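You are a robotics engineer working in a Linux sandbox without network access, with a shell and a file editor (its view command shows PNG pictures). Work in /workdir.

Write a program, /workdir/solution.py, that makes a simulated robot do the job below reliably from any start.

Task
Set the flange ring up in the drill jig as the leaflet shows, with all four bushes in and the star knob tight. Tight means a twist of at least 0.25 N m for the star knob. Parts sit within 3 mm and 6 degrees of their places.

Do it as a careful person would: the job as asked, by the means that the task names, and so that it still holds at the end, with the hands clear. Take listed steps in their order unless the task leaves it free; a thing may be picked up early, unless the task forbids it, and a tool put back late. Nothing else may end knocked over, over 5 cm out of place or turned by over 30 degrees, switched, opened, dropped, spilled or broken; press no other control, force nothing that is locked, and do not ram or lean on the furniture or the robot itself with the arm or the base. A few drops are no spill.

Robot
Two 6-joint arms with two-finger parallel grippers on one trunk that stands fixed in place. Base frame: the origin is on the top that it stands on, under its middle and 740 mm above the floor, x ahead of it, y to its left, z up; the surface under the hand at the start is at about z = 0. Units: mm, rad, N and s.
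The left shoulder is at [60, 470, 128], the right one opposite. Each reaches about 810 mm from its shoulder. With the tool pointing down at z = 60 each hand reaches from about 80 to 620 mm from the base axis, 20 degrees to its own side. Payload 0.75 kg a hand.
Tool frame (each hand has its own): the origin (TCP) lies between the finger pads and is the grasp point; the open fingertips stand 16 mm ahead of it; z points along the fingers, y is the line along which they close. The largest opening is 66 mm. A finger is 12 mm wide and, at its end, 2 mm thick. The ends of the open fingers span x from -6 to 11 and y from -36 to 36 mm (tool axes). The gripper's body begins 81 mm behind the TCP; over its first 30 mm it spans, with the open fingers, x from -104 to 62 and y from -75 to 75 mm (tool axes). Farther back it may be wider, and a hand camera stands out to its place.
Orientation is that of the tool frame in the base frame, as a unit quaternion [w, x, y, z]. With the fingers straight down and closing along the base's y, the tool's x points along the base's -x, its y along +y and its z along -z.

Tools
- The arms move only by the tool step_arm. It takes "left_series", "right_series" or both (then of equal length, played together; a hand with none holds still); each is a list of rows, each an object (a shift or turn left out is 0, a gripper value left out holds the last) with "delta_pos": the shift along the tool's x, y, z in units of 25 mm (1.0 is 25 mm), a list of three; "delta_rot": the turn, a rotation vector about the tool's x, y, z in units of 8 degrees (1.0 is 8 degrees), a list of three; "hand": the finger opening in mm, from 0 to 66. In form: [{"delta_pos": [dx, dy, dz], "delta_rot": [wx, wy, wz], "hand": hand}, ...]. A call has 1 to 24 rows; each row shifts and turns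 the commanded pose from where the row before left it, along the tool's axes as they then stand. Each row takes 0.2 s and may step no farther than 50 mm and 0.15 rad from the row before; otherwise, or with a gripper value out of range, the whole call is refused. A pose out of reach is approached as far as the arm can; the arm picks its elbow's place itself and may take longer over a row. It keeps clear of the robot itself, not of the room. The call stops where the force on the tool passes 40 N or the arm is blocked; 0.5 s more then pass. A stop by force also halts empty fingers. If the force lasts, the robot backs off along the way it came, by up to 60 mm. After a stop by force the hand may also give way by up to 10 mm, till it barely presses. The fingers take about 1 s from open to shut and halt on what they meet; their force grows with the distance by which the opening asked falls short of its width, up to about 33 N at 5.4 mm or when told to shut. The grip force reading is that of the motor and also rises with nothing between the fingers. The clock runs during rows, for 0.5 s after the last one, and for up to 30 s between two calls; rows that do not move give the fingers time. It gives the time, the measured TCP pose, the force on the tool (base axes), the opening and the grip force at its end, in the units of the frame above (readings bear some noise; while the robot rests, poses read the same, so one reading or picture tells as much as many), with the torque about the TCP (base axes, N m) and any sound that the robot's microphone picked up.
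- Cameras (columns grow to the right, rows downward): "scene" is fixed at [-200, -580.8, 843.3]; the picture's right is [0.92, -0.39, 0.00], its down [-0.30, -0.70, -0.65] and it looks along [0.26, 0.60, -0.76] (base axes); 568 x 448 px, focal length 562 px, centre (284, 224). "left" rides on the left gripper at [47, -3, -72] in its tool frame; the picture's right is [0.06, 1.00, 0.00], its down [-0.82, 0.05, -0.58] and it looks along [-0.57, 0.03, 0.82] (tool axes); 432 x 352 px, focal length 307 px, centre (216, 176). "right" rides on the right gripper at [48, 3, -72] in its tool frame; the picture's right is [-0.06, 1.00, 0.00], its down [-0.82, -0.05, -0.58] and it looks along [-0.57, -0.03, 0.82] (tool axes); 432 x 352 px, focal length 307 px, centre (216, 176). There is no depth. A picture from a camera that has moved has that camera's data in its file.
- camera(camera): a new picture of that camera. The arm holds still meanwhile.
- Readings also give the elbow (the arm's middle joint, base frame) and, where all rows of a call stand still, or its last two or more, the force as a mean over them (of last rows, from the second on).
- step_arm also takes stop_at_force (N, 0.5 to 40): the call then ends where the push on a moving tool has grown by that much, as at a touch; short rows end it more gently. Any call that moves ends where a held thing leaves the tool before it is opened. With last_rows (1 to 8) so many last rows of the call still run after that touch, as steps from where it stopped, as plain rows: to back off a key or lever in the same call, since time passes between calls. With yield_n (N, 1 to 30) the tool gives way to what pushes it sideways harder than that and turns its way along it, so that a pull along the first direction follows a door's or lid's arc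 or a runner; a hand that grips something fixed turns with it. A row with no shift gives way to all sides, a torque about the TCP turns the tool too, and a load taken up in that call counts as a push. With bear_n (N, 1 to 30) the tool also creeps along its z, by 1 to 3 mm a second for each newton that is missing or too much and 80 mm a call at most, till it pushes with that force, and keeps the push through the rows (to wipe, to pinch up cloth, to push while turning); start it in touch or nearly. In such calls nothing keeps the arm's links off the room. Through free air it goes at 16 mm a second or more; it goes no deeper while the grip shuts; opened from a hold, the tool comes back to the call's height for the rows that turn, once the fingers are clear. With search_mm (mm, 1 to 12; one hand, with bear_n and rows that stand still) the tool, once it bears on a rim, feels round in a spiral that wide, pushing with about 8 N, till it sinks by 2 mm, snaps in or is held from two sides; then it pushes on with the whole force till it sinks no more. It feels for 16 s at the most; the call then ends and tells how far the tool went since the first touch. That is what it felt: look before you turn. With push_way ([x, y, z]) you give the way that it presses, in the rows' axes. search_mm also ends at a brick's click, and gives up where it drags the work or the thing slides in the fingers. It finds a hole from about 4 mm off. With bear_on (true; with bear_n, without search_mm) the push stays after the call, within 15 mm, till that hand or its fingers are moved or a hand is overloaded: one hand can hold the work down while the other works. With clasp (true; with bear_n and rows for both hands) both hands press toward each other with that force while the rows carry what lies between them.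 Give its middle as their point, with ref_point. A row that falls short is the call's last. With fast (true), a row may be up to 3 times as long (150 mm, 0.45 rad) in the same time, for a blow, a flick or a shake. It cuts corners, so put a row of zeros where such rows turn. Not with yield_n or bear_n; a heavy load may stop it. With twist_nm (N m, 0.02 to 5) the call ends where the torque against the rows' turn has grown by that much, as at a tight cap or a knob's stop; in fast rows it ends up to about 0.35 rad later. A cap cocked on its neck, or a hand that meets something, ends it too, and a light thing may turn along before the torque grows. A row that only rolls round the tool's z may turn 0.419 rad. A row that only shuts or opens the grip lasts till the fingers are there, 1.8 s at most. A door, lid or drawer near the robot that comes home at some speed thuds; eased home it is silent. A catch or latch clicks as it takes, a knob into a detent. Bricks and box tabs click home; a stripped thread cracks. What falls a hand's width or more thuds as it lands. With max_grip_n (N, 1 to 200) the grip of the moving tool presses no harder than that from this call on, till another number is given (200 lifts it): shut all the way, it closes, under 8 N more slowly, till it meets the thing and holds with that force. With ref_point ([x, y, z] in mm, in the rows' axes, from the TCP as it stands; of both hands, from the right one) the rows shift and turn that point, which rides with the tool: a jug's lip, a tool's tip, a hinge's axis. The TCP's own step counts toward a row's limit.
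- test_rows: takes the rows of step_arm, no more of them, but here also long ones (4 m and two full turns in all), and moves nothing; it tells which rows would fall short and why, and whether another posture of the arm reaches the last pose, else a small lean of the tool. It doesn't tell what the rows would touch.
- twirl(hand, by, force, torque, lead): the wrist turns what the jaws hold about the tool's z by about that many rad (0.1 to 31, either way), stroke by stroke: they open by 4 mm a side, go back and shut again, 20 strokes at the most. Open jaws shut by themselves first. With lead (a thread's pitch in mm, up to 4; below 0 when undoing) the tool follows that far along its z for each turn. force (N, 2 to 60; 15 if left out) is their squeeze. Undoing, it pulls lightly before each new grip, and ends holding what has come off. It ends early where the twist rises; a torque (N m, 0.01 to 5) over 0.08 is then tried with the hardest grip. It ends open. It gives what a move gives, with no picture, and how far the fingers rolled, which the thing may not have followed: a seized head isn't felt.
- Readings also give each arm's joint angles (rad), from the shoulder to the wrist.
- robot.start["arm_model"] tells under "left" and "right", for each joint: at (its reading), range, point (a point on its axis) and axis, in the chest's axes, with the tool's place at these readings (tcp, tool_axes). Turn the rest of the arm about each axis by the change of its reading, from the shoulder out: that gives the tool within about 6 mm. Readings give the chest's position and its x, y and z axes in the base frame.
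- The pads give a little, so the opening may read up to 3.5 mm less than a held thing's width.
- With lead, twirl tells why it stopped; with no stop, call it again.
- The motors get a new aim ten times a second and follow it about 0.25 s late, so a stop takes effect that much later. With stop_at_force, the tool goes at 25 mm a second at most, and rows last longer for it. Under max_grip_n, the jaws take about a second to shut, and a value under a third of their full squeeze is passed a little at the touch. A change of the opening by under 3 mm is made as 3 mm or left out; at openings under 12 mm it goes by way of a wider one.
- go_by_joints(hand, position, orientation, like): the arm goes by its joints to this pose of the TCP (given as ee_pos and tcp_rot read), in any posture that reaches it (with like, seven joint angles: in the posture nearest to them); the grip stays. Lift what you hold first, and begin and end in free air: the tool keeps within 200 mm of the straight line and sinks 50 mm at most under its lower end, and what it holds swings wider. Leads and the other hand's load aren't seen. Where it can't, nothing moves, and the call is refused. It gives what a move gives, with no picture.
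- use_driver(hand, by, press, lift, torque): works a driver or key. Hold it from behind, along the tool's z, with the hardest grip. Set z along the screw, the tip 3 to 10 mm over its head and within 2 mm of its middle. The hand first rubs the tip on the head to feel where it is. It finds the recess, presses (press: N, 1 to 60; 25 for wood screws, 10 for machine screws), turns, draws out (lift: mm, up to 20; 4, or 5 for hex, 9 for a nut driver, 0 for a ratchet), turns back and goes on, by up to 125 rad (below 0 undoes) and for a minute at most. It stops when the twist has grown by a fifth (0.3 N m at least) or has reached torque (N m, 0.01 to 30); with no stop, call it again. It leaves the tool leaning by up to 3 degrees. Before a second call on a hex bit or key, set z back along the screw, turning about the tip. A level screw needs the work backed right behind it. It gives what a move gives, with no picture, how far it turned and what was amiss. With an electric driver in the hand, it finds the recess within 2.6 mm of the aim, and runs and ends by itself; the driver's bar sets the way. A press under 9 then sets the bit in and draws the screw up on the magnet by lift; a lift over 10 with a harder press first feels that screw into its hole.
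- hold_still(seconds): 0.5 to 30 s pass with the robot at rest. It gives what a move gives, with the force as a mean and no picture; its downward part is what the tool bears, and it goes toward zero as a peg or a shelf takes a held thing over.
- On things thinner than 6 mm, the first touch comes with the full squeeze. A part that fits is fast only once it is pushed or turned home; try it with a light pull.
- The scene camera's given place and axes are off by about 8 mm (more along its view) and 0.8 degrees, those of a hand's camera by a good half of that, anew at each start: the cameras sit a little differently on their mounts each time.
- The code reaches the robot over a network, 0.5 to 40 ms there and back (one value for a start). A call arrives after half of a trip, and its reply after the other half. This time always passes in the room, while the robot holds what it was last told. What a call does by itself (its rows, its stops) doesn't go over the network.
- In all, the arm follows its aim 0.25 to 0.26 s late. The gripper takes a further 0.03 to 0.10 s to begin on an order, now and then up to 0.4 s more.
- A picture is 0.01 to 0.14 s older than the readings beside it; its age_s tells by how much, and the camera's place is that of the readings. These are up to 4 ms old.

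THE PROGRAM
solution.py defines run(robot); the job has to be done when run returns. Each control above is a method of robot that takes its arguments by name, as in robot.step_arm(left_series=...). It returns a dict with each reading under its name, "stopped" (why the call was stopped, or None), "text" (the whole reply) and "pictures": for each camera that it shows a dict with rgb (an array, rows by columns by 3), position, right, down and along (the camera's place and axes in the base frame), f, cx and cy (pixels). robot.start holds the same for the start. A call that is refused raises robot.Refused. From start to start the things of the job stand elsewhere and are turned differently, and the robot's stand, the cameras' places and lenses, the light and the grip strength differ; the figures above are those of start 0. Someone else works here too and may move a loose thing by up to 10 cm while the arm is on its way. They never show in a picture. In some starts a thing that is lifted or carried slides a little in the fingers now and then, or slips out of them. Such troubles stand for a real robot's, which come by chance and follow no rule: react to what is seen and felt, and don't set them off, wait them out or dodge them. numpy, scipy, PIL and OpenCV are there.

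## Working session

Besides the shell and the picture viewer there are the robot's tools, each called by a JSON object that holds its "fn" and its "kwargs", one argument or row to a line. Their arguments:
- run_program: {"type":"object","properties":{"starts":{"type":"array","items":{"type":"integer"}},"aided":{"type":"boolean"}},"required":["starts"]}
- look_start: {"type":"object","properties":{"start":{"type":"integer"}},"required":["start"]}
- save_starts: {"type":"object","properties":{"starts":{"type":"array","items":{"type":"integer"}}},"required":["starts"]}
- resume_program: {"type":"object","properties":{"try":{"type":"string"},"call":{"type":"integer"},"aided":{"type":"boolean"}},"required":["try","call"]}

Start 0 reads:
time_s: 0.0
left_ee_pos: [289.7, 15.4, 241.0]
left_tcp_rot: [-0.004, 0.001, 1.0, 0.007]
left_wrist_force: [0.3, 0.1, 0.4]
left_torque: [0.01, 0.01, 0.0]
left_finger_gap: 65.9
left_gripper_force: 0.0
left_joint angles: [1.103, 0.696, 0.0, 0.459, 0.0, 2.002, 1.1]
left_elbow: [167.1, 257.0, 320.0]
right_ee_pos: [391.5, -351.3, 279.2]
right_tcp_rot: [-0.004, 0.0, 1.0, -0.003]
right_wrist_force: [0.2, -0.6, 0.0]
right_torque: [0.02, 0.0, -0.03]
right_finger_gap: 65.9
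right_gripper_force: 0.1
right_joint angles: [0.346, -0.003, 0.0, 1.405, -0.002, 1.751, 0.344]
right_elbow: [115.0, -450.1, 427.9]
chest position: [-0.0, 0.1, 127.9]
chest axes: [[1.0, 0.0, 0.0], [0.0, 1.0, 0.0], [0.0, 0.0, 1.0]]
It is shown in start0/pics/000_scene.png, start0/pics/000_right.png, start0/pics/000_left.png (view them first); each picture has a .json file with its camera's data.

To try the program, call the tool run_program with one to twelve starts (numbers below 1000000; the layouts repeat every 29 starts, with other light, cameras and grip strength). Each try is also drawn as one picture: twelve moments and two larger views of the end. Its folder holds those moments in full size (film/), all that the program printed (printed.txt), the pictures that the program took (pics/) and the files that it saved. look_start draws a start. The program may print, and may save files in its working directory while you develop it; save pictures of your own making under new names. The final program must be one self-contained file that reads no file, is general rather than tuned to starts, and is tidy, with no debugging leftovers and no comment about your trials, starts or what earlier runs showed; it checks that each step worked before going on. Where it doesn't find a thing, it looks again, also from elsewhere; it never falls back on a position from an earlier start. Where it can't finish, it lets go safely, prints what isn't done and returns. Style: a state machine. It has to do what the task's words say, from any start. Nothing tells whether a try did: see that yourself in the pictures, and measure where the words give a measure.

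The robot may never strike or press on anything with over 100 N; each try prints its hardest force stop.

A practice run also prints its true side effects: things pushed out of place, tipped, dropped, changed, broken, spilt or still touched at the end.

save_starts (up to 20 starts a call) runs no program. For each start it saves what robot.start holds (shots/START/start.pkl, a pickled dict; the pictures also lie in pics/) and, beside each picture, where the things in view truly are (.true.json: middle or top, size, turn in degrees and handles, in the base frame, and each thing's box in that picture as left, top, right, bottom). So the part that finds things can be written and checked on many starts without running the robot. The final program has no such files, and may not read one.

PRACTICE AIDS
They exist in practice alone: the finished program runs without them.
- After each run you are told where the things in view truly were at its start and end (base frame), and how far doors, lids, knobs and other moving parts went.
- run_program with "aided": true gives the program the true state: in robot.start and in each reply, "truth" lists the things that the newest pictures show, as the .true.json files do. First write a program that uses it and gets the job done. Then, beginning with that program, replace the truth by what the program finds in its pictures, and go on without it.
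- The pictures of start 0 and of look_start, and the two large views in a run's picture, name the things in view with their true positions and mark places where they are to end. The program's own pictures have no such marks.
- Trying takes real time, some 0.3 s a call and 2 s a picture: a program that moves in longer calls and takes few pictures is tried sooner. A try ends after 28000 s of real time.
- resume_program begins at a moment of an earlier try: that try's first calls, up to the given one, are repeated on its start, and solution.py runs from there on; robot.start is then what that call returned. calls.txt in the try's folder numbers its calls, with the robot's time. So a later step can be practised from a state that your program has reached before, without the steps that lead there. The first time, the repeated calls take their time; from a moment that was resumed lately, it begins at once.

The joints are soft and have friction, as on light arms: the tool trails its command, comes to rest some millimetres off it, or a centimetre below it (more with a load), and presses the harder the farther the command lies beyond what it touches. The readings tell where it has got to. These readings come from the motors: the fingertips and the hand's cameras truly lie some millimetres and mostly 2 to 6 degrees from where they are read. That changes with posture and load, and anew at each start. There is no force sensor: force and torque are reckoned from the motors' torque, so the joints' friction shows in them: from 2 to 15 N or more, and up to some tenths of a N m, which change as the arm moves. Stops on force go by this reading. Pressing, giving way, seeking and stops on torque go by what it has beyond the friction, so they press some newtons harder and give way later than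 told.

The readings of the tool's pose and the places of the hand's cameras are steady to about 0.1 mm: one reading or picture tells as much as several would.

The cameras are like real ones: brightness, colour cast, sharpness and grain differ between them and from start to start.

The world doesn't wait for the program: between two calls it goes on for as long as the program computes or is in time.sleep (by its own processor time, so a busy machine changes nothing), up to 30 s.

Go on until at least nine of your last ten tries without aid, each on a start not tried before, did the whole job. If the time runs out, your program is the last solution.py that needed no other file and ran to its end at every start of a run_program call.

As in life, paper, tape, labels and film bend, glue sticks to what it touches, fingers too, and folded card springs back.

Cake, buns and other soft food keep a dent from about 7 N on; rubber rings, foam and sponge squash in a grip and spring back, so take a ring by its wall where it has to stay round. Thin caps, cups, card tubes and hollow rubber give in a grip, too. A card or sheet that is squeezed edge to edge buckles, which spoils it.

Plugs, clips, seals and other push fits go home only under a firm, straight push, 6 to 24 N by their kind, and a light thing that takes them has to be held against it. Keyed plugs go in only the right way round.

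```bash
cd /workdir; ls -laR . | head -50; cat start0/pics/*.json; nproc; free -g; python3 -V
```

```text
.:
total 16
drwxr-xr-x  4 agent agent 4096 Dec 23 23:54 .
drwxr-xr-x 22 root  root  4096 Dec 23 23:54 ..
drwxr-xr-x  2 agent agent 4096 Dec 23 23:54 pics
drwxr-xr-x  3 agent agent 4096 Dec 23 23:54 start0

./pics:
total 8
drwxr-xr-x 2 agent agent 4096 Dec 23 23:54 .
drwxr-xr-x 4 agent agent 4096 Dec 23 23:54 ..

./start0:
total 12
drwxr-xr-x 3 agent agent 4096 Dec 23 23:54 .
drwxr-xr-x 4 agent agent 4096 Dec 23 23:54 ..
drwxr-xr-x 2 agent agent 4096 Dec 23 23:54 pics

./start0/pics:
total 676
drwxr-xr-x 2 agent agent   4096 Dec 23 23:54 .
drwxr-xr-x 3 agent agent   4096 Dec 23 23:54 ..
-rw-r--r-- 1 agent agent    193 Jan  1  1970 000_left.json
-rw-r--r-- 1 agent agent 180356 Jan  1  1970 000_left.png
-rw-r--r-- 1 agent agent    197 Jan  1  1970 000_right.json
-rw-r--r-- 1 agent agent 144008 Jan  1  1970 000_right.png
-rw-r--r-- 1 agent agent    197 Jan  1  1970 000_scene.json
-rw-r--r-- 1 agent agent 338873 Jan  1  1970 000_scene.png
{"position": [242.1, 12.0, 311.9], "right": [-0.059, 0.9981, 0.0145], "down": [0.8205, 0.0402, 0.5702], "along": [0.5686, 0.0455, -0.8214], "f": 307.1, "cx": 216.0, "cy": 176.0, "age_s": 0.037}{"position": [345.2, -348.7, 350.2], "right": [0.0576, 0.9983, -0.0054], "down": [0.8216, -0.0444, 0.5684], "along": [0.5672, -0.0372, -0.8228], "f": 307.1, "cx": 216.0, "cy": 176.0, "age_s": 0.04}{"position": [-200.0, -580.8, 843.3], "right": [0.9195, -0.3931, 0.0], "down": [-0.2972, -0.6953, -0.6543], "along": [0.2572, 0.6017, -0.7562], "f": 561.8, "cx": 284.0, "cy": 224.0, "age_s": 0.059}2
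               total        used        free      shared  buff/cache   available
Mem:               3           0           3           0           0           3
Swap:              0           0           0
Python 3.13.15
```

View /workdir/start0/pics/000_scene.png

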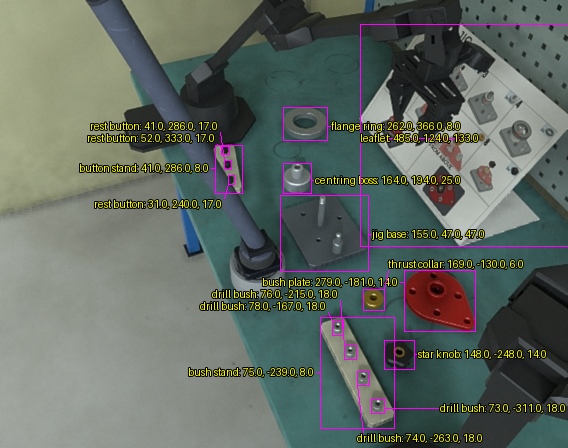

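View /workdir/start0/pics/000_right.png

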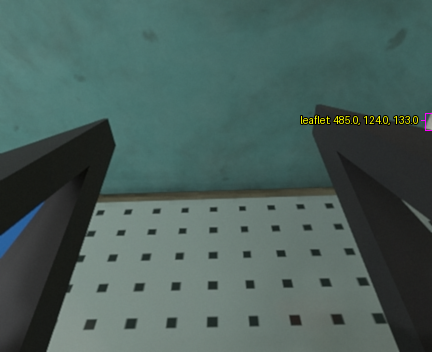

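View /workdir/start0/pics/000_left.png

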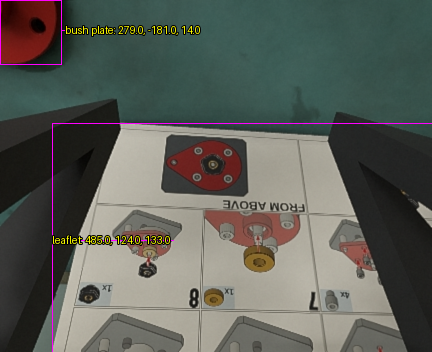

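{"fn": "save_starts", "kwargs": {
  "starts": [0,1,2,3,4,5,6,7,8,9,10,11,12,13,14,15,16,17,18,19]
}}

```text
shots/0: start.pkl, pics/000_scene.true.json, pics/000_right.true.json, pics/000_left.true.json
shots/1: start.pkl, pics/000_scene.true.json, pics/000_right.true.json, pics/000_left.true.json
shots/2: start.pkl, pics/000_scene.true.json, pics/000_right.true.json, pics/000_left.true.json
shots/3: start.pkl, pics/000_scene.true.json, pics/000_right.true.json, pics/000_left.true.json
shots/4: start.pkl, pics/000_scene.true.json, pics/000_right.true.json, pics/000_left.true.json
shots/5: start.pkl, pics/000_scene.true.json, pics/000_right.true.json, pics/000_left.true.json
shots/6: start.pkl, pics/000_scene.true.json, pics/000_right.true.json, pics/000_left.true.json
shots/7: start.pkl, pics/000_scene.true.json, pics/000_right.true.json, pics/000_left.true.json
shots/8: start.pkl, pics/000_scene.true.json, pics/000_right.true.json, pics/000_left.true.json
shots/9: start.pkl, pics/000_scene.true.json, pics/000_right.true.json, pics/000_left.true.json
shots/10: start.pkl, pics/000_scene.true.json, pics/000_right.true.json, pics/000_left.true.json
shots/11: start.pkl, pics/000_scene.true.json, pics/000_right.true.json, pics/000_left.true.json
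shots/12: start.pkl, pics/000_scene.true.json, pics/000_right.true.json, pics/000_left.true.json
shots/13: start.pkl, pics/000_scene.true.json, pics/000_right.true.json, pics/000_left.true.json
shots/14: start.pkl, pics/000_scene.true.json, pics/000_right.true.json, pics/000_left.true.json
shots/15: start.pkl, pics/000_scene.true.json, pics/000_right.true.json, pics/000_left.true.json
shots/16: start.pkl, pics/000_scene.true.json, pics/000_right.true.json, pics/000_left.true.json
shots/17: start.pkl, pics/000_scene.true.json, pics/000_right.true.json, pics/000_left.true.json
shots/18: start.pkl, pics/000_scene.true.json, pics/000_right.true.json, pics/000_left.true.json
shots/19: start.pkl, pics/000_scene.true.json, pics/000_right.true.json, pics/000_left.true.json
```

{"fn": "save_starts", "kwargs": {
  "starts": [20,21,22,23,24,25,26,27,28]
}}

```text
shots/20: start.pkl, pics/000_scene.true.json, pics/000_right.true.json, pics/000_left.true.json
shots/21: start.pkl, pics/000_scene.true.json, pics/000_right.true.json, pics/000_left.true.json
shots/22: start.pkl, pics/000_scene.true.json, pics/000_right.true.json, pics/000_left.true.json
shots/23: start.pkl, pics/000_scene.true.json, pics/000_right.true.json, pics/000_left.true.json
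shots/24: start.pkl, pics/000_scene.true.json, pics/000_right.true.json, pics/000_left.true.json
shots/25: start.pkl, pics/000_scene.true.json, pics/000_right.true.json, pics/000_left.true.json
shots/26: start.pkl, pics/000_scene.true.json, pics/000_right.true.json, pics/000_left.true.json
shots/27: start.pkl, pics/000_scene.true.json, pics/000_right.true.json, pics/000_left.true.json
shots/28: start.pkl, pics/000_scene.true.json, pics/000_right.true.json, pics/000_left.true.json
```

```bash
cd /workdir; ls shots/0 shots/0/pics; cat shots/0/pics/000_scene.true.json; echo; python3 -c "
import pickle
d=pickle.load(open('shots/0/start.pkl','rb'))
for k,v in d.items():
    if k=='pictures':
        for c,p in v.items(): print(c,{a:(b if a!='rgb' else b.shape) for a,b in p.items()})
    else: print(k,repr(v))
"; pip list 2>/dev/null; which gcc g++ cc clang
```

```text
shots/0:
pics
start.pkl

shots/0/pics:
000_left.json
000_left.png
000_left.true.json
000_right.json
000_right.png
000_right.true.json
000_scene.json
000_scene.png
000_scene.true.json
{"time_s": 0.0, "things": [{"name": "jig base", "centre": [155.0, 47.0, 47.0], "size": [154.0, 124.0, 93.0], "yaw": -90.0, "tilt": 0, "foot_top_z": [0.0, 93.0], "box": [280, 195, 368, 271]}, {"name": "rest button", "centre": [52.0, 333.0, 17.0], "size": [16.0, 16.0, 22.0], "yaw": -103.0, "tilt": 0, "foot_top_z": [6.0, 28.0], "box": [221, 146, 229, 154]}, {"name": "rest button", "centre": [41.0, 286.0, 17.0], "size": [16.0, 16.0, 22.0], "yaw": -103.0, "tilt": 0, "foot_top_z": [6.0, 28.0], "box": [224, 160, 231, 169]}, {"name": "rest button", "centre": [31.0, 240.0, 17.0], "size": [16.0, 16.0, 22.0], "yaw": -103.0, "tilt": 0, "foot_top_z": [6.0, 28.0], "box": [228, 175, 234, 184]}, {"name": "centring boss", "centre": [164.0, 194.0,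 25.0], "size": [57.0, 57.0, 50.0], "yaw": -85.0, "tilt": 0, "foot_top_z": [0.0, 50.0], "box": [283, 163, 311, 193]}, {"name": "flange ring", "centre": [262.0, 366.0, 8.0], "size": [102.0, 102.0, 16.0], "yaw": -90.0, "tilt": 0, "foot_top_z": [0.0, 16.0], "box": [283, 107, 327, 140]}, {"name": "bush plate", "centre": [279.0, -181.0, 14.0], "size": [140.0, 108.0, 28.0], "yaw": -74.0, "tilt": 0, "foot_top_z": [0.0, 28.0], "box": [404, 270, 475, 331]}, {"name": "drill bush", "centre": [78.0, -167.0, 18.0], "size": [18.0, 18.0, 25.0], "yaw": -92.0, "tilt": 0, "foot_top_z": [5.0, 30.0], "box": [332, 321, 343, 335]}, {"name": "drill bush", "centre": [76.0, -215.0, 18.0], "size": [18.0, 18.0, 25.0], "yaw": -92.0, "tilt": 0, "foot_top_z": [5.0, 30.0], "box": [344, 345, 356, 359]}, {"name": "drill bush", "centre": [74.0, -263.0, 18.0], "size": [18.0, 18.0, 25.0], "yaw": -92.0, "tilt": 0, "foot_top_z": [5.0, 30.0], "box": [357, 371, 369, 385]}, {"name": "drill bush", "centre": [73.0, -311.0, 18.0], "size": [18.0, 18.0, 25.0], "yaw": -92.0, "tilt": 0, "foot_top_z": [5.0, 30.0], "box": [371, 398, 384, 413]}, {"name": "thrust collar", "centre": [169.0, -130.0, 6.0], "size": [36.0, 36.0, 12.0], "yaw": -64.0, "tilt": 0, "foot_top_z": [0.0, 12.0], "box": [363, 289, 384, 310]}, {"name": "star knob", "centre": [148.0, -248.0, 14.0], "size": [48.0, 48.0, 28.0], "yaw": -79.0, "tilt": 0, "foot_top_z": [0.0, 28.0], "box": [384, 340, 414, 369]}, {"name": "leaflet", "centre": [485.0, 124.0, 133.0], "size": [420.0, 193.0, 265.0], "yaw": -91.0, "tilt": 0, "foot_top_z": [0.0, 265.0], "box": [360, 24, 568, 246]}, {"name": "bush stand", "centre": [75.0, -239.0, 8.0], "size": [188.0, 44.0, 16.0], "yaw": -92.0, "tilt": 0, "foot_top_z": [0.0, 16.0], "box": [320, 317, 394, 428]}, {"name": "button stand",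 "centre": [41.0, 286.0, 8.0], "size": [140.0, 44.0, 16.0], "yaw": -103.0, "tilt": 0, "foot_top_z": [0.0, 16.0], "box": [215, 145, 242, 193]}]}
stopped None
text 'time_s: 0.0\nleft_ee_pos: [289.7, 15.4, 241.0]\nleft_tcp_rot: [-0.004, 0.001, 1.0, 0.007]\nleft_wrist_force: [0.3, 0.1, 0.4]\nleft_torque: [0.01, 0.01, 0.0]\nleft_finger_gap: 65.9\nleft_gripper_force: 0.0\nleft_joint angles: [1.103, 0.696, 0.0, 0.459, 0.0, 2.002, 1.1]\nleft_elbow: [167.1, 257.0, 320.0]\nright_ee_pos: [391.5, -351.3, 279.2]\nright_tcp_rot: [-0.004, 0.0, 1.0, -0.003]\nright_wrist_force: [0.2, -0.6, 0.0]\nright_torque: [0.02, 0.0, -0.03]\nright_finger_gap: 65.9\nright_gripper_force: 0.1\nright_joint angles: [0.346, -0.003, 0.0, 1.405, -0.002, 1.751, 0.344]\nright_elbow: [115.0, -450.1, 427.9]\nchest position: [-0.0, 0.1, 127.9]\nchest axes: [[1.0, 0.0, 0.0], [0.0, 1.0, 0.0], [0.0, 0.0, 1.0]]'
time_s 0.0
left_ee_pos [289.7, 15.4, 241.0]
left_tcp_rot [-0.004, 0.001, 1.0, 0.007]
left_wrist_force [0.3, 0.1, 0.4]
left_torque [0.01, 0.01, 0.0]
left_finger_gap 65.9
left_gripper_force 0.0
left_joint angles [1.103, 0.696, 0.0, 0.459, 0.0, 2.002, 1.1]
left_elbow [167.1, 257.0, 320.0]
right_ee_pos [391.5, -351.3, 279.2]
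right_tcp_rot [-0.004, 0.0, 1.0, -0.003]
right_wrist_force [0.2, -0.6, 0.0]
right_torque [0.02, 0.0, -0.03]
right_finger_gap 65.9
right_gripper_force 0.1
right_joint angles [0.346, -0.003, 0.0, 1.405, -0.002, 1.751, 0.344]
right_elbow [115.0, -450.1, 427.9]
chest position [-0.0, 0.1, 127.9]
chest axes [[1.0, 0.0, 0.0], [0.0, 1.0, 0.0], [0.0, 0.0, 1.0]]
scene {'position': array([-200. , -580.8,  843.3]), 'right': array([ 0.9195, -0.3931,  0.    ]), 'down': array([-0.2972, -0.6953, -0.6543]), 'along': array([ 0.2572,  0.6017, -0.7562]), 'f': 561.8, 'cx': 284.0, 'cy': 224.0, 'age_s': 0.059, 'rgb': (448, 568, 3)}
right {'position': array([ 345.2, -348.7,  350.2]), 'right': array([ 0.0576,  0.9983, -0.0054]), 'down': array([ 0.8216, -0.0444,  0.5684]), 'along': array([ 0.5672, -0.0372, -0.8228]), 'f': 307.1, 'cx': 216.0, 'cy': 176.0, 'age_s': 0.04, 'rgb': (352, 432, 3)}
left {'position': array([242.1,  12. , 311.9]), 'right': array([-0.059 ,  0.9981,  0.0145]), 'down': array([0.8205, 0.0402, 0.5702]), 'along': array([ 0.5686,  0.0455, -0.8214]), 'f': 307.1, 'cx': 216.0, 'cy': 176.0, 'age_s': 0.037, 'rgb': (352, 432, 3)}
arm_model {'left': {'at': [1.1027, 0.69639, 0.0, 0.45989, 0.0, 2.00154, 1.10026], 'range': [[-3.05433, 3.05433], [-1.81514, 1.22173], [0.0, 0.0], [0.03491, 3.10669], [-3.05433, 3.05433], [-1.8326, 2.19911], [-3.05433, 3.05433]], 'point': [[60.0, 470.0, -48.0], [60.0, 470.0, 0.0], [60.0, 470.0, 0.0], [167.4, 257.5, 192.0], [250.0, 94.1, 272.6], [291.3, 12.4, 312.9], [290.5, 13.9, 208.1]], 'axis': [[0.0, 0.0, -1.0], [0.8925, 0.4511, 0.0], [0.0, 0.0, 0.0], [0.8925, 0.4511, 0.0], [-0.4129, 0.8168, -0.4029], [0.8925, 0.4511, 0.0], [0.0073, -0.0143, 0.9999]], 'slides': [False, False, False, False, False, False, False], 'tcp': [289.9, 15.3, 113.1], 'tool_axes': [[-1.0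, 0.0017, 0.0065], [0.0018, 0.9999, 0.0143], [-0.0065, 0.0143, -0.9999]]}, 'right': {'at': [0.34488, -0.00401, 0.0, 1.40551, -0.00122, 1.75039, 0.34331], 'range': [[-3.05433, 3.05433], [-1.81514, 1.22173], [0.0, 0.0], [0.03491, 3.10669], [-3.05433, 3.05433], [-1.8326, 2.19911], [-3.05433, 3.05433]], 'point': [[60.0, -470.0, -48.0], [60.0, -470.0, 0.0], [60.0, -470.0, 0.0], [114.9, -450.3, 300.3], [300.4, -383.6, 334.0], [393.2, -350.3, 350.8], [392.2, -350.8, 246.1]], 'axis': [[0.0, 0.0, 1.0], [-0.338, 0.9411, 0.0], [0.0, 0.0, 0.0], [-0.338, 0.9411, 0.0], [0.9277, 0.3332, 0.1685], [-0.3378, 0.9412, -0.0013], [-0.0093, -0.0047, -0.9999]], 'slides': [False, False, False, False, False, False, False], 'tcp': [391.4, -351.3, 151.1], 'tool_axes': [[-1.0, -0.0005, 0.0085], [-0.0006, 1.0, -0.0047], [-0.0085, -0.0047, -1.0]]}}which: no gcc in (/usr/local/sbin:/usr/local/bin:/usr/sbin:/usr/bin:/sbin:/bin)
which: no g++ in (/usr/local/sbin:/usr/local/bin:/usr/sbin:/usr/bin:/sbin:/bin)
which: no cc in (/usr/local/sbin:/usr/local/bin:/usr/sbin:/usr/bin:/sbin:/bin)
which: no clang in (/usr/local/sbin:/usr/local/bin:/usr/sbin:/usr/bin:/sbin:/bin)
```

```bash
cd /workdir; mkdir -p dev tmp; python3 -c "
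import numpy, scipy, cv2, PIL; print(numpy.__version__, scipy.__version__, cv2.__version__, PIL.__version__)
import pkgutil; print([m.name for m in pkgutil.iter_modules() if 'site-packages' in str(m.module_finder)])
"
python3 - <<'E'
import json
for s in range(29):
    t=json.load(open(f'shots/{s}/pics/000_scene.true.json'))['things']
    print(s, ' | '.join(f"{x['name'][:9]} {x['centre'][0]:.0f},{x['centre'][1]:.0f} y{x['yaw']:.0f}" for x in t if x['name'] not in('rest button','drill bush')), len(t))
sz={}
for s in range(29):
    t=json.load(open(f'shots/{s}/pics/000_scene.true.json'))['things']
    for x in t: sz.setdefault(x['name'],set()).add((tuple(x['size']),tuple(x['foot_top_z']),x['tilt']))
print(sz)
from PIL import Image
for k in range(5):
    im=Image.new('RGB',(568*3,448*2))
    for i in range(6):
        s=k*6+i
        if s<29: im.paste(Image.open(f'shots/{s}/pics/000_scene.png'),(568*(i%3),448*(i//3)))
    im.save(f'tmp/m{k}.png')
E
```

```text
2.3.5 1.16.1 4.12.0 12.3.0
['OpenGL', 'PIL', 'absl', 'etils', 'fsspec', 'glfw', 'importlib_resources', 'mujoco', 'numpy', 'scipy', 'typing_extensions', 'zipp']
0 jig base 155,47 y-90 | centring  164,194 y-85 | flange ri 262,366 y-90 | bush plat 279,-181 y-74 | thrust co 169,-130 y-64 | star knob 148,-248 y-79 | leaflet 485,124 y-91 | bush stan 75,-239 y-92 | button st 41,286 y-103 16
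1 jig base 145,53 y90 | centring  144,-168 y83 | flange ri 7,-277 y82 | bush plat 34,289 y84 | thrust co 141,200 y95 | star knob 227,396 y123 | bush stan 285,175 y95 | button st 281,-145 y87 15
2 jig base 155,47 y-90 | centring  175,257 y-85 | flange ri 286,258 y-90 | bush plat 242,-161 y-91 | thrust co 138,-121 y-69 | star knob 164,-290 y-72 | leaflet 441,-32 y-86 13
3 jig base 155,47 y-90 | centring  154,233 y-67 | flange ri 280,229 y-91 | bush plat 264,-162 y-60 | thrust co 269,-29 y-112 | star knob 138,-191 y-114 | bush stan 10,-178 y-97 | leaflet 494,144 y-88 15
4 jig base 145,-47 y90 | centring  157,-185 y85 | flange ri 27,-251 y73 | bush plat 23,166 y99 | thrust co 142,151 y89 | star knob 154,251 y97 | bush stan 269,159 y118 | button st 290,-222 y118 15
5 jig base 155,47 y-90 | centring  144,237 y-85 | flange ri 284,299 y-66 | bush plat 250,-137 y-70 | thrust co 141,-136 y-86 | star knob 255,-273 y-75 | leaflet 480,-17 y-98 | bush stan 42,-197 y-112 | button st 42,252 y-112 16
6 jig base 145,-47 y90 | centring  63,-181 y100 | flange ri 28,-300 y97 | bush plat 21,195 y106 | thrust co 157,183 y114 | star knob 169,281 y102 | bush stan 289,169 y102 | button st 253,-212 y116 15
7 jig base 145,-47 y90 | centring  -4,-102 y92 | flange ri 8,-305 y98 | bush plat 29,172 y117 | thrust co 202,92 y56 | star knob 225,275 y126 | bush stan 283,70 y99 | button st 229,-250 y76 15
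8 jig base 145,-47 y90 | centring  157,-211 y107 | flange ri 8,-257 y78 | bush plat 33,167 y98 | thrust co 167,79 y122 | star knob 225,235 y95 | bush stan 291,81 y69 | button st 289,-181 y127 15
9 jig base 145,-47 y90 | centring  138,-237 y112 | flange ri 20,-236 y74 | bush plat 19,179 y111 | thrust co 148,172 y87 | button st 257,-240 y76 | bush stan 268,89 y90 14
10 jig base 155,47 y-90 | centring  151,274 y-120 | flange ri 288,330 y-97 | bush plat 239,-220 y-93 | thrust co 131,-117 y-93 | star knob 115,-306 y-115 12
11 jig base 155,47 y-90 | centring  258,245 y-92 | flange ri 193,366 y-84 | bush plat 280,-180 y-67 | thrust co 113,-94 y-51 | star knob 143,-208 y-89 | bush stan 1,-178 y-77 | leaflet 485,83 y-92 15
12 jig base 145,-47 y90 | centring  141,-237 y74 | flange ri 36,-298 y89 | bush plat 23,172 y100 | thrust co 179,96 y53 | star knob 173,200 y71 | bush stan 292,128 y95 | button st 268,-301 y70 15
13 jig base 145,3 y90 | centring  43,-143 y65 | flange ri 35,-297 y105 | bush plat 21,189 y108 | thrust co 293,109 y101 | star knob 91,339 y55 | bush stan 225,267 y90 | button st 222,-212 y70 15
14 jig base 145,-47 y90 | centring  160,-196 y114 | flange ri 17,-317 y66 | bush plat 18,184 y98 | thrust co 158,169 y83 | star knob 150,288 y73 | bush stan 269,171 y111 | button st 325,-265 y91 15
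15 jig base 155,47 y-90 | centring  218,239 y-92 | flange ri 242,363 y-63 | bush plat 243,-139 y-75 | thrust co 110,-132 y-115 | star knob 104,-284 y-57 | leaflet 464,-29 y-98 | button st 95,218 y-65 | bush stan 10,-165 y-79 14
16 jig base 155,-53 y-90 | centring  273,35 y-127 | flange ri 275,251 y-55 | bush plat 246,-266 y-100 | thrust co 84,-220 y-50 | star knob 116,-303 y-62 | leaflet 445,-173 y-92 14
17 jig base 145,-47 y90 | centring  22,-121 y56 | flange ri 5,-256 y105 | bush plat 45,150 y79 | thrust co 167,150 y96 | star knob 112,310 y73 | button st 283,-168 y107 | bush stan 281,162 y115 15
18 jig base 155,-53 y-90 | centring  271,16 y-104 | flange ri 169,272 y-95 | bush plat 271,-251 y-55 | thrust co 108,-203 y-100 | star knob 127,-283 y-80 10
19 jig base 145,-47 y90 | centring  135,-263 y106 | flange ri 15,-259 y65 | bush plat 42,205 y110 | thrust co 149,117 y91 | star knob 163,207 y93 | button st 326,-204 y88 | bush stan 264,89 y95 14
20 jig base 145,53 y90 | centring  138,-119 y100 | flange ri 134,-286 y80 | bush plat 42,281 y101 | thrust co 156,192 y76 | star knob 168,302 y54 | bush stan 329,237 y92 | button st 280,-167 y82 15
21 jig base 145,-47 y90 | centring  164,-242 y103 | flange ri 24,-262 y77 | bush plat 17,186 y111 | thrust co 216,150 y69 | star knob 169,246 y95 | bush stan 302,124 y107 | button st 270,-241 y82 15
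22 jig base 145,-47 y90 | centring  143,-208 y106 | flange ri 17,-260 y82 | bush plat 45,191 y112 | thrust co 186,116 y58 | star knob 203,275 y89 | bush stan 284,129 y82 | button st 298,-268 y79 15
23 jig base 145,53 y90 | centring  151,-137 y107 | flange ri 131,-263 y100 | bush plat 46,303 y99 | thrust co 183,216 y58 | star knob 233,374 y61 | bush stan 275,186 y83 | button st 282,-122 y121 15
24 jig base 145,3 y90 | centring  142,-172 y81 | flange ri -2,-280 y81 | bush plat 40,189 y134 | thrust co 190,149 y74 | star knob 69,338 y85 | button st 295,-167 y106 14
25 jig base 155,47 y-90 | centring  304,220 y-75 | flange ri 231,378 y-115 | bush plat 256,-146 y-67 | thrust co 115,-177 y-73 | star knob 112,-281 y-122 13
26 jig base 155,47 y-90 | centring  147,205 y-72 | flange ri 276,376 y-77 | bush plat 259,-196 y-95 | thrust co 135,-186 y-80 | star knob 143,-271 y-96 13
27 jig base 145,-47 y90 | centring  6,-132 y81 | flange ri 17,-283 y54 | bush plat 29,190 y109 | thrust co 174,111 y61 | star knob 203,305 y107 | bush stan 299,169 y73 | button st 229,-296 y55 15
28 jig base 145,-47 y90 | centring  133,-204 y98 | flange ri 11,-274 y87 | bush plat 29,210 y120 | thrust co 258,41 y59 | star knob 160,232 y111 | bush stan 253,206 y99 | button st 296,-191 y75 13
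{'jig base': {((154.0, 124.0, 93.0), (0.0, 93.0), 0)}, 'rest button': {((16.0, 16.0, 22.0), (6.0, 28.0), 0)}, 'centring boss': {((57.0, 57.0, 50.0), (0.0, 50.0), 0)}, 'flange ring': {((102.0, 102.0, 16.0), (0.0, 16.0), 0)}, 'bush plate': {((140.0, 108.0, 28.0), (0.0, 28.0), 0)}, 'drill bush': {((18.0, 18.0, 25.0), (5.0, 30.0), 0)}, 'thrust collar': {((36.0, 36.0, 12.0), (0.0, 12.0), 0)}, 'star knob': {((48.0, 48.0, 28.0), (0.0, 28.0), 0)}, 'leaflet': {((420.0, 193.0, 265.0), (0.0, 265.0), 0)}, 'bush stand': {((188.0, 44.0, 16.0), (0.0, 16.0), 0)}, 'button stand': {((140.0, 44.0, 16.0), (0.0, 16.0), 0)}}
```

View /workdir/tmp/m0.png

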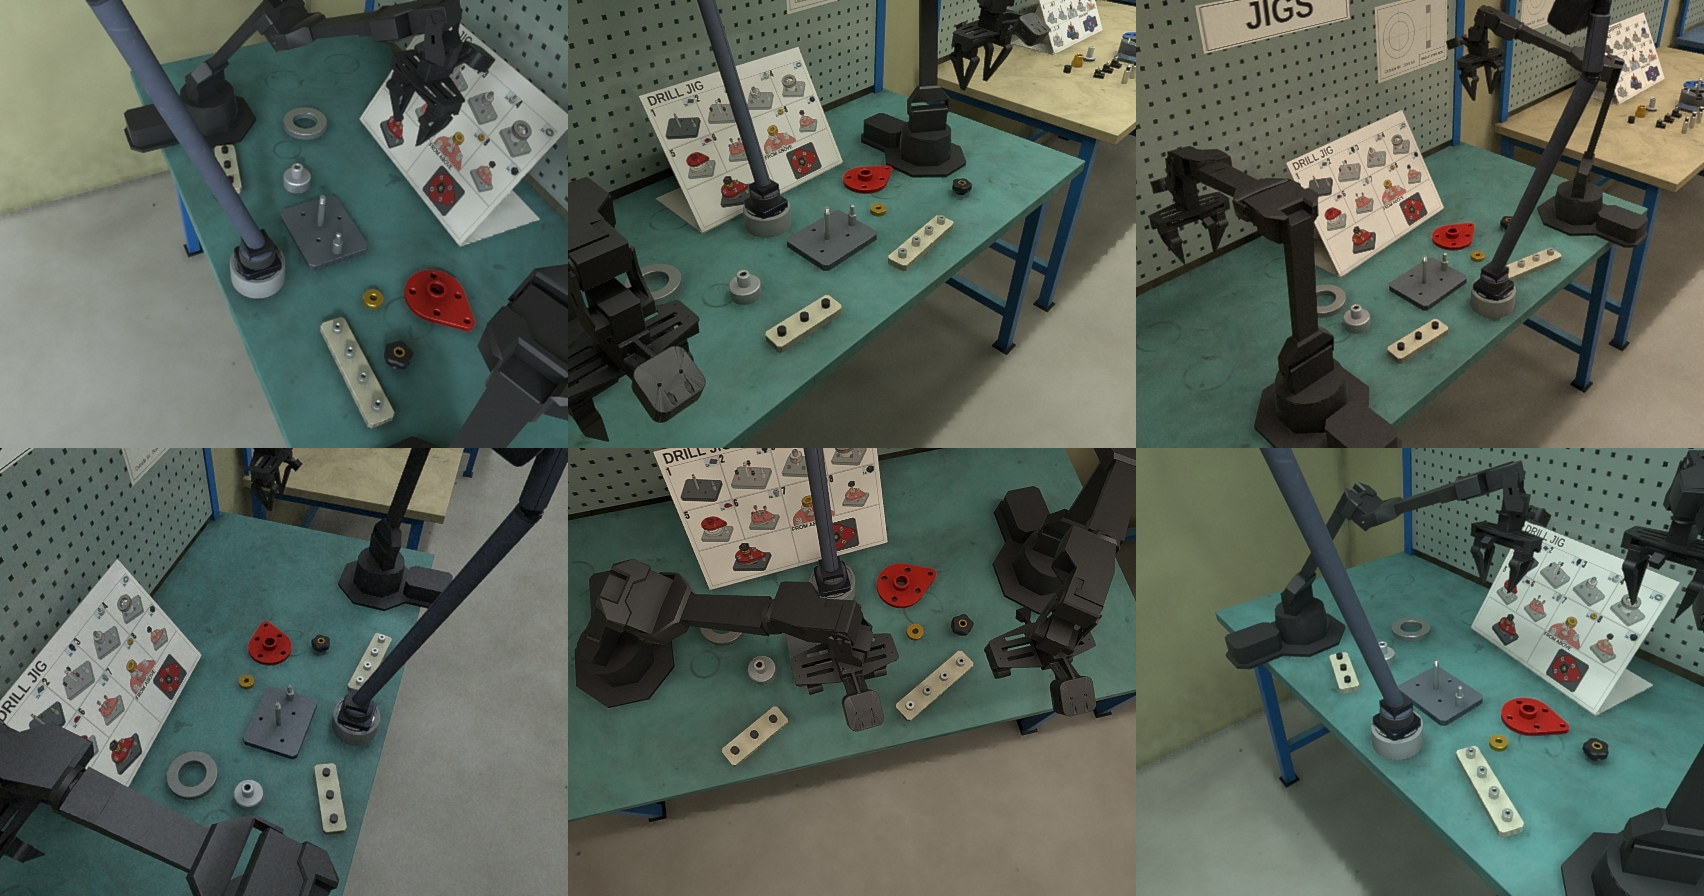

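View /workdir/tmp/m1.png

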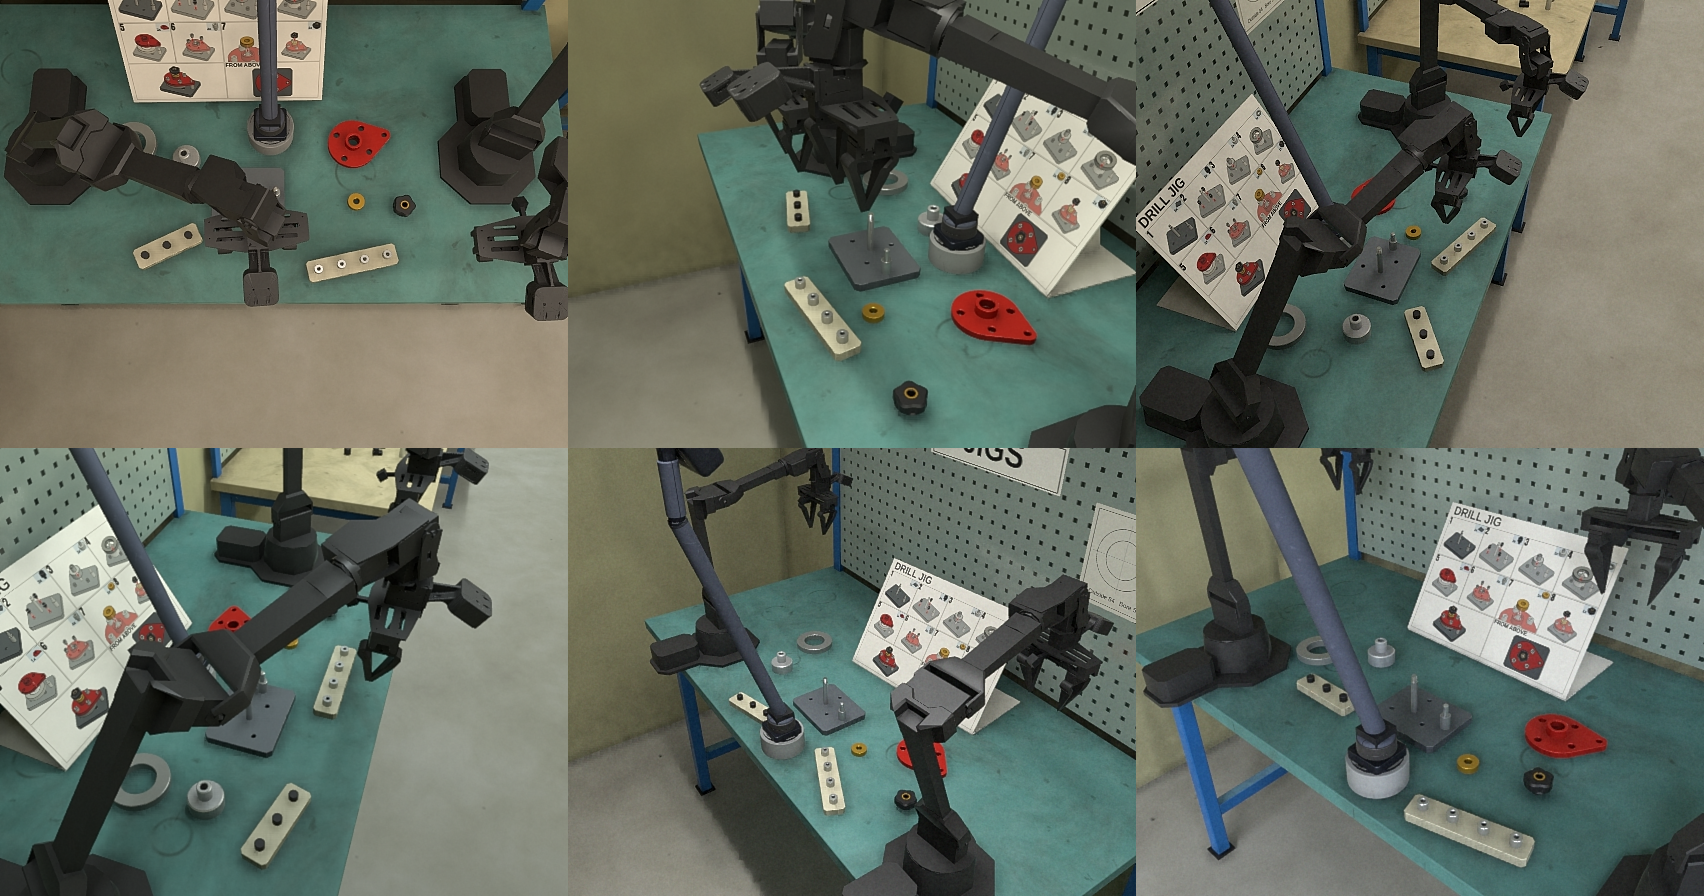

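View /workdir/tmp/m2.png

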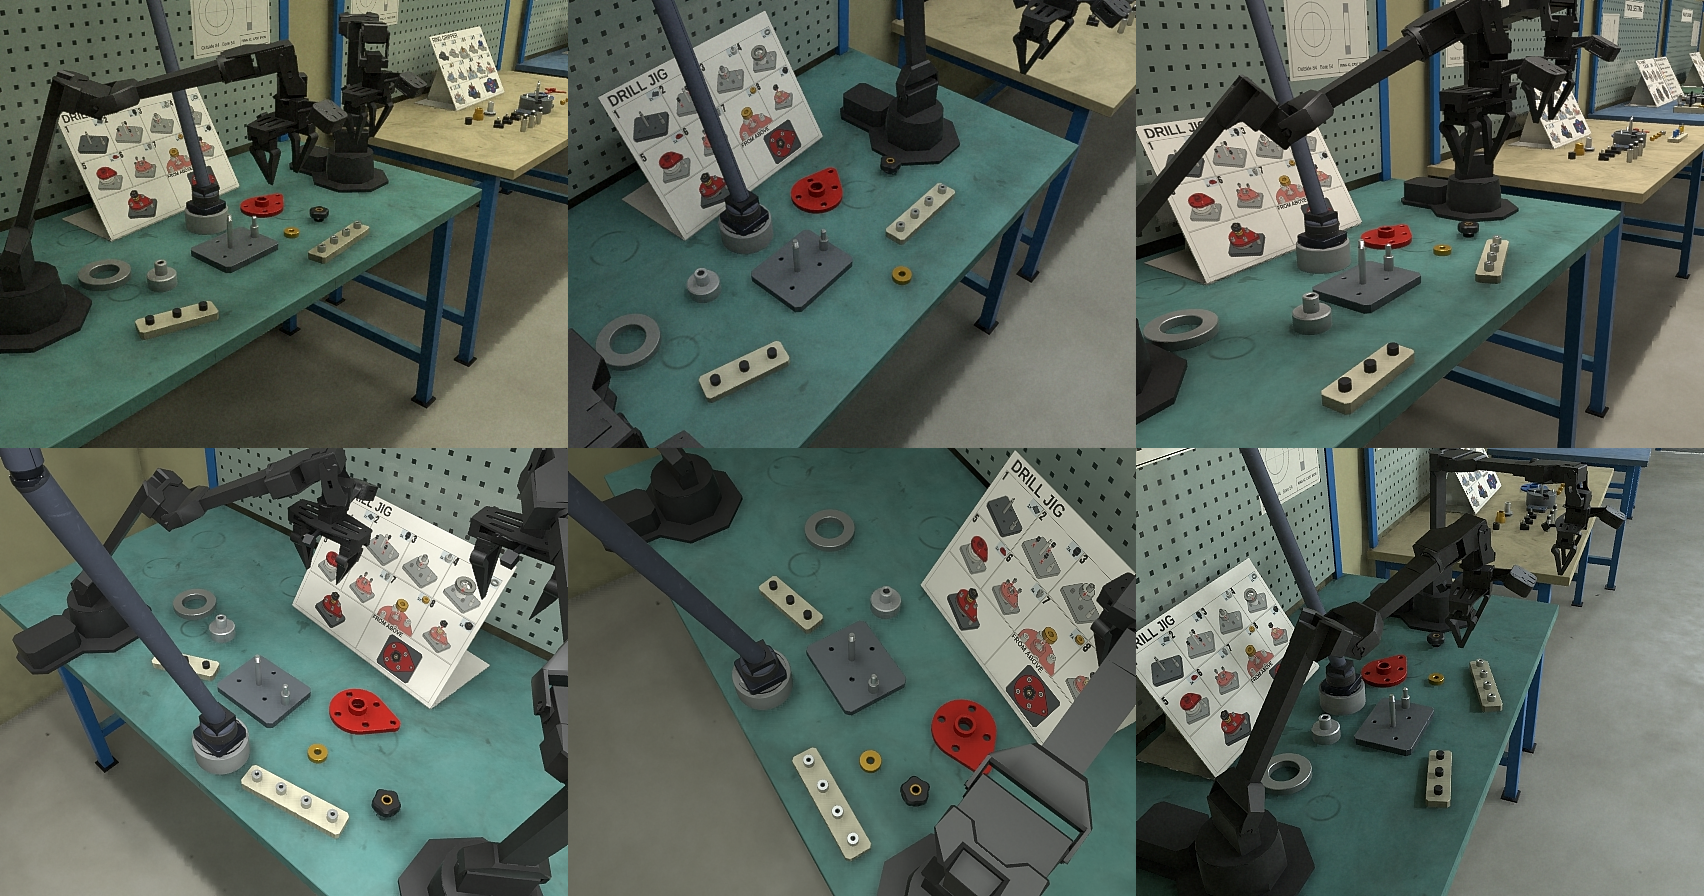

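{"fn": "look_start", "kwargs": {
  "start": 1
}}

```text
time_s: 0.0
left_ee_pos: [273.8, 316.4, 313.6]
left_tcp_rot: [-0.003, 0.0, 1.0, 0.002]
left_wrist_force: [0.4, -0.5, 0.7]
left_torque: [0.03, 0.0, -0.01]
left_finger_gap: 66.0
left_gripper_force: 0.0
left_joint angles: [0.621, -0.276, 0.0, 1.574, 0.002, 1.85, 0.621]
left_elbow: [40.1, 484.0, 432.9]
right_ee_pos: [395.9, -469.8, 204.9]
right_tcp_rot: [-0.004, 0.002, 1.0, 0.001]
right_wrist_force: [0.3, 0.5, 0.1]
right_torque: [-0.02, -0.05, 0.02]
right_finger_gap: 66.0
right_gripper_force: 0.0
right_joint angles: [0.0, -0.068, 0.0, 1.728, 0.002, 1.492, 0.002]
right_elbow: [98.9, -470.1, 431.1]
chest position: [-0.0, -0.0, 128.0]
chest axes: [[1.0, 0.0, 0.0], [0.0, 1.0, 0.0], [0.0, 0.0, 1.0]]
pictures: runs/003_start1/pics/000_scene.png, runs/003_start1/pics/000_right.png, runs/003_start1/pics/000_left.png
```

View /workdir/runs/003_start1/pics/000_scene.png

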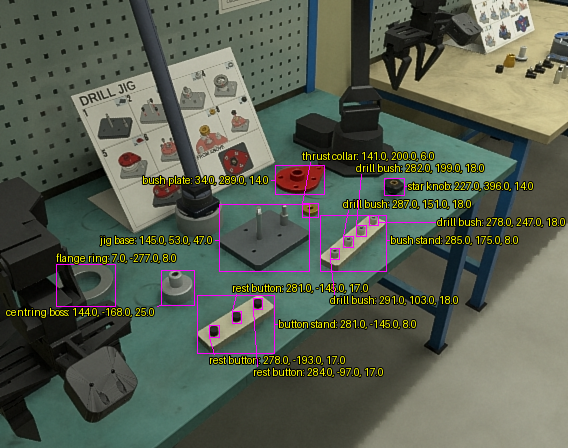

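```bash
cd /workdir; python3 - <<'E'
import pickle, numpy as np
np.set_printoptions(precision=2,suppress=True,linewidth=200)
for s in range(29):
    d=pickle.load(open(f'shots/{s}/start.pkl','rb'))
    p=d['pictures']
    print(s,d['left_ee_pos'],d['right_ee_pos'],d['left_tcp_rot'],p['scene']['position'],p['scene']['f'],p['left']['f'],p['right']['f'],d['arm_model']['left']['point'][1],d['arm_model']['right']['point'][1],d['chest position'],p['left']['rgb'].shape)
from PIL import Image
im=Image.new('RGB',(432*4,352*3))
for i,s in enumerate([2,3,5,10,11,15]):
    for j,c in enumerate(['left','right']):
        k=i*2+j
        im.paste(Image.open(f'shots/{s}/pics/000_{c}.png').rotate(180),(432*(k%4),352*(k//4)))
im.save('tmp/a.png')
E
```

```text
0 [289.7, 15.4, 241.0] [391.5, -351.3, 279.2] [-0.004, 0.001, 1.0, 0.007] [-200.  -580.8  843.3] 561.8 307.1 307.1 [60.0, 470.0, 0.0] [60.0, -470.0, 0.0] [-0.0, 0.1, 127.9] (352, 432, 3)
1 [273.8, 316.4, 313.6] [395.9, -469.8, 204.9] [-0.003, 0.0, 1.0, 0.002] [ 799.9 -568.2  701.9] 548.0 307.1 307.1 [60.0, 470.0, 0.0] [60.0, -470.0, 0.0] [-0.0, -0.0, 128.0] (352, 432, 3)
2 [395.3, 469.7, 203.8] [332.0, -358.5, 329.6] [-0.006, -0.001, 1.0, 0.001] [-618.4  914.3  900.5] 615.4 307.1 307.1 [60.0, 470.0, 0.0] [60.0, -470.0, 0.0] [0.0, -0.1, 127.9] (352, 432, 3)
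3 [300.1, 469.9, 321.7] [289.4, -301.7, 325.3] [-0.004, -0.001, 1.0, 0.001] [-62.9 591.5 929.2] 488.5 307.1 307.1 [60.0, 470.0, 0.0] [60.0, -470.0, 0.0] [-0.1, -0.1, 127.9] (352, 432, 3)
4 [337.1, 248.4, 244.1] [288.0, -35.2, 242.3] [-0.003, 0.0, 1.0, 0.004] [525.9 -56.5 981.2] 488.5 307.1 307.1 [60.0, 470.0, 0.0] [60.0, -470.0, 0.0] [0.0, 0.2, 128.1] (352, 432, 3)
5 [289.5, 19.7, 241.3] [316.8, -274.4, 303.8] [-0.004, 0.0, 1.0, 0.006] [-388.1 -527.2  648. ] 469.4 307.1 307.1 [60.0, 470.0, 0.0] [60.0, -470.0, 0.0] [0.2, -0.0, 127.8] (352, 432, 3)
6 [305.4, 369.7, 265.9] [289.8, -15.2, 240.9] [-0.004, 0.001, 1.0, 0.003] [ 445.8   16.8 1041.1] 509.4 307.1 307.1 [60.0, 470.0, 0.0] [60.0, -470.0, 0.0] [0.0, 0.2, 128.1] (352, 432, 3)
7 [286.2, 209.2, 313.0] [287.8, -33.5, 241.9] [-0.003, 0.0, 1.0, 0.004] [472.  697.7 609.9] 551.3 307.1 307.1 [60.0, 470.0, 0.0] [60.0, -470.0, 0.0] [0.0, 0.1, 128.1] (352, 432, 3)
8 [356.9, 264.5, 244.6] [288.7, -28.7, 241.4] [-0.003, 0.001, 1.0, 0.003] [ 520.2 -815.2 1066.5] 615.4 307.1 307.1 [60.0, 470.0, 0.0] [60.0, -470.0, 0.0] [0.1, -0.1, 128.1] (352, 432, 3)
9 [330.9, 256.7, 269.1] [346.6, -72.4, 241.2] [-0.004, 0.0, 1.0, 0.003] [ 384.3 -622.1  725.8] 520.1 307.1 307.1 [60.0, 470.0, 0.0] [60.0, -470.0, 0.0] [-0.0, 0.1, 128.0] (352, 432, 3)
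10 [397.0, 470.9, 290.1] [306.5, -445.2, 295.5] [-0.006, 0.0, 1.0, 0.001] [-475.  -969.4  945.8] 615.4 307.1 307.1 [60.0, 470.0, 0.0] [60.0, -470.0, 0.0] [-0.0, 0.0, 128.1] (352, 432, 3)
11 [397.0, 470.5, 301.8] [272.5, -226.4, 307.0] [-0.004, 0.001, 1.0, -0.001] [-484.1 -498.8  648.9] 574.1 307.1 307.1 [60.0, 470.0, 0.0] [60.0, -470.0, 0.0] [-0.1, -0.2, 127.8] (352, 432, 3)
12 [311.2, 170.5, 243.0] [340.7, -98.0, 243.2] [-0.003, 0.0, 1.0, 0.005] [1030.5 -853.   624.1] 615.4 307.1 307.1 [60.0, 470.0, 0.0] [60.0, -470.0, 0.0] [-0.0, 0.1, 128.0] (352, 432, 3)
13 [328.4, 405.5, 333.8] [396.0, -469.5, 205.0] [-0.004, 0.0, 1.0, 0.001] [ 659.1 -496.9  844.1] 598.5 307.1 307.1 [60.0, 470.0, 0.0] [60.0, -470.0, 0.0] [0.1, 0.1, 128.1] (352, 432, 3)
14 [325.7, 262.4, 273.9] [352.3, -45.0, 243.5] [-0.004, 0.001, 1.0, 0.002] [ 731.  -738.5  396.7] 585.3 307.1 307.1 [60.0, 470.0, 0.0] [60.0, -470.0, 0.0] [-0.1, 0.1, 128.0] (352, 432, 3)
15 [289.9, 17.0, 241.8] [284.1, -307.3, 346.4] [-0.003, 0.001, 1.0, 0.006] [-334.  -473.3  774.7] 521.0 307.1 307.1 [60.0, 470.0, 0.0] [60.0, -470.0, 0.0] [0.1, -0.1, 128.1] (352, 432, 3)
16 [300.1, 470.3, 316.2] [329.1, -383.6, 320.3] [-0.004, 0.001, 1.0, -0.001] [-131.2 -531.7  955.3] 615.4 307.1 307.1 [60.0, 470.0, 0.0] [60.0, -470.0, 0.0] [0.1, 0.0, 127.8] (352, 432, 3)
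17 [403.2, 362.6, 243.4] [289.3, -22.1, 241.1] [-0.006, 0.0, 1.0, 0.002] [ 556.2 -994.9  792.2] 615.4 307.1 307.1 [60.0, 470.0, 0.0] [60.0, -470.0, 0.0] [0.0, 0.2, 128.1] (352, 432, 3)
18 [396.9, 470.2, 286.9] [297.4, -440.2, 291.4] [-0.005, 0.0, 1.0, -0.001] [-504.7 -684.  1208.5] 615.4 307.1 307.1 [60.0, 470.0, 0.0] [60.0, -470.0, 0.0] [0.1, -0.1, 127.8] (352, 432, 3)
19 [334.0, 252.5, 265.5] [350.5, -50.0, 241.6] [-0.004, 0.001, 1.0, 0.003] [ 395.5 -525.8  913.3] 550.5 307.1 307.1 [60.0, 470.0, 0.0] [60.0, -470.0, 0.0] [0.1, -0.0, 128.0] (352, 432, 3)
20 [403.5, 433.7, 266.3] [395.7, -470.3, 204.2] [-0.005, -0.002, 1.0, 0.001] [ 605.5 -442.3  950.6] 527.6 307.1 307.1 [60.0, 470.0, 0.0] [60.0, -470.0, 0.0] [0.2, -0.0, 128.1] (352, 432, 3)
21 [296.1, 195.2, 282.2] [284.2, -57.3, 273.1] [-0.003, 0.001, 1.0, 0.004] [ 285.3 -706.2  759.3] 515.6 307.1 307.1 [60.0, 470.0, 0.0] [60.0, -470.0, 0.0] [0.2, 0.1, 128.0] (352, 432, 3)
22 [271.6, 227.7, 318.0] [288.4, -31.9, 241.8] [-0.004, 0.0, 1.0, 0.003] [ 765.8 -525.  1176.9] 615.4 307.1 307.1 [60.0, 470.0, 0.0] [60.0, -470.0, 0.0] [-0.0, -0.0, 128.1] (352, 432, 3)
23 [360.7, 472.0, 244.5] [396.1, -469.5, 204.7] [-0.004, 0.0, 1.0, 0.001] [525.7 492.2 942.3] 567.0 307.1 307.1 [60.0, 470.0, 0.0] [60.0, -470.0, 0.0] [-0.2, -0.2, 128.1] (352, 432, 3)
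24 [309.8, 462.4, 366.5] [396.0, -470.4, 205.0] [-0.004, -0.001, 1.0, 0.001] [ 574.2 -451.6  950.5] 615.4 307.1 307.1 [60.0, 470.0, 0.0] [60.0, -470.0, 0.0] [-0.1, -0.1, 128.0] (352, 432, 3)
25 [395.9, 469.7, 204.9] [281.9, -309.6, 362.1] [-0.004, 0.0, 1.0, 0.001] [ -74.8  287.5 1106.2] 595.2 307.1 307.1 [60.0, 470.0, 0.0] [60.0, -470.0, 0.0] [-0.1, -0.1, 128.0] (352, 432, 3)
26 [396.8, 469.8, 302.4] [341.2, -495.5, 307.1] [-0.005, 0.002, 1.0, 0.001] [-639.1 -946.2  909.3] 615.4 307.1 307.1 [60.0, 470.0, 0.0] [60.0, -470.0, 0.0] [0.1, -0.0, 128.1] (352, 432, 3)
27 [307.0, 284.9, 326.7] [351.8, -46.9, 241.1] [-0.004, 0.001, 1.0, 0.003] [609.3 646.3 623. ] 522.4 307.1 307.1 [60.0, 470.0, 0.0] [60.0, -470.0, 0.0] [0.1, 0.1, 128.0] (352, 432, 3)
28 [308.4, 283.4, 332.9] [395.9, -469.8, 204.5] [-0.003, 0.0, 1.0, 0.003] [ 425.4 -793.3  806.8] 615.4 307.1 307.1 [60.0, 470.0, 0.0] [60.0, -470.0, 0.0] [0.1, 0.1, 127.9] (352, 432, 3)
```

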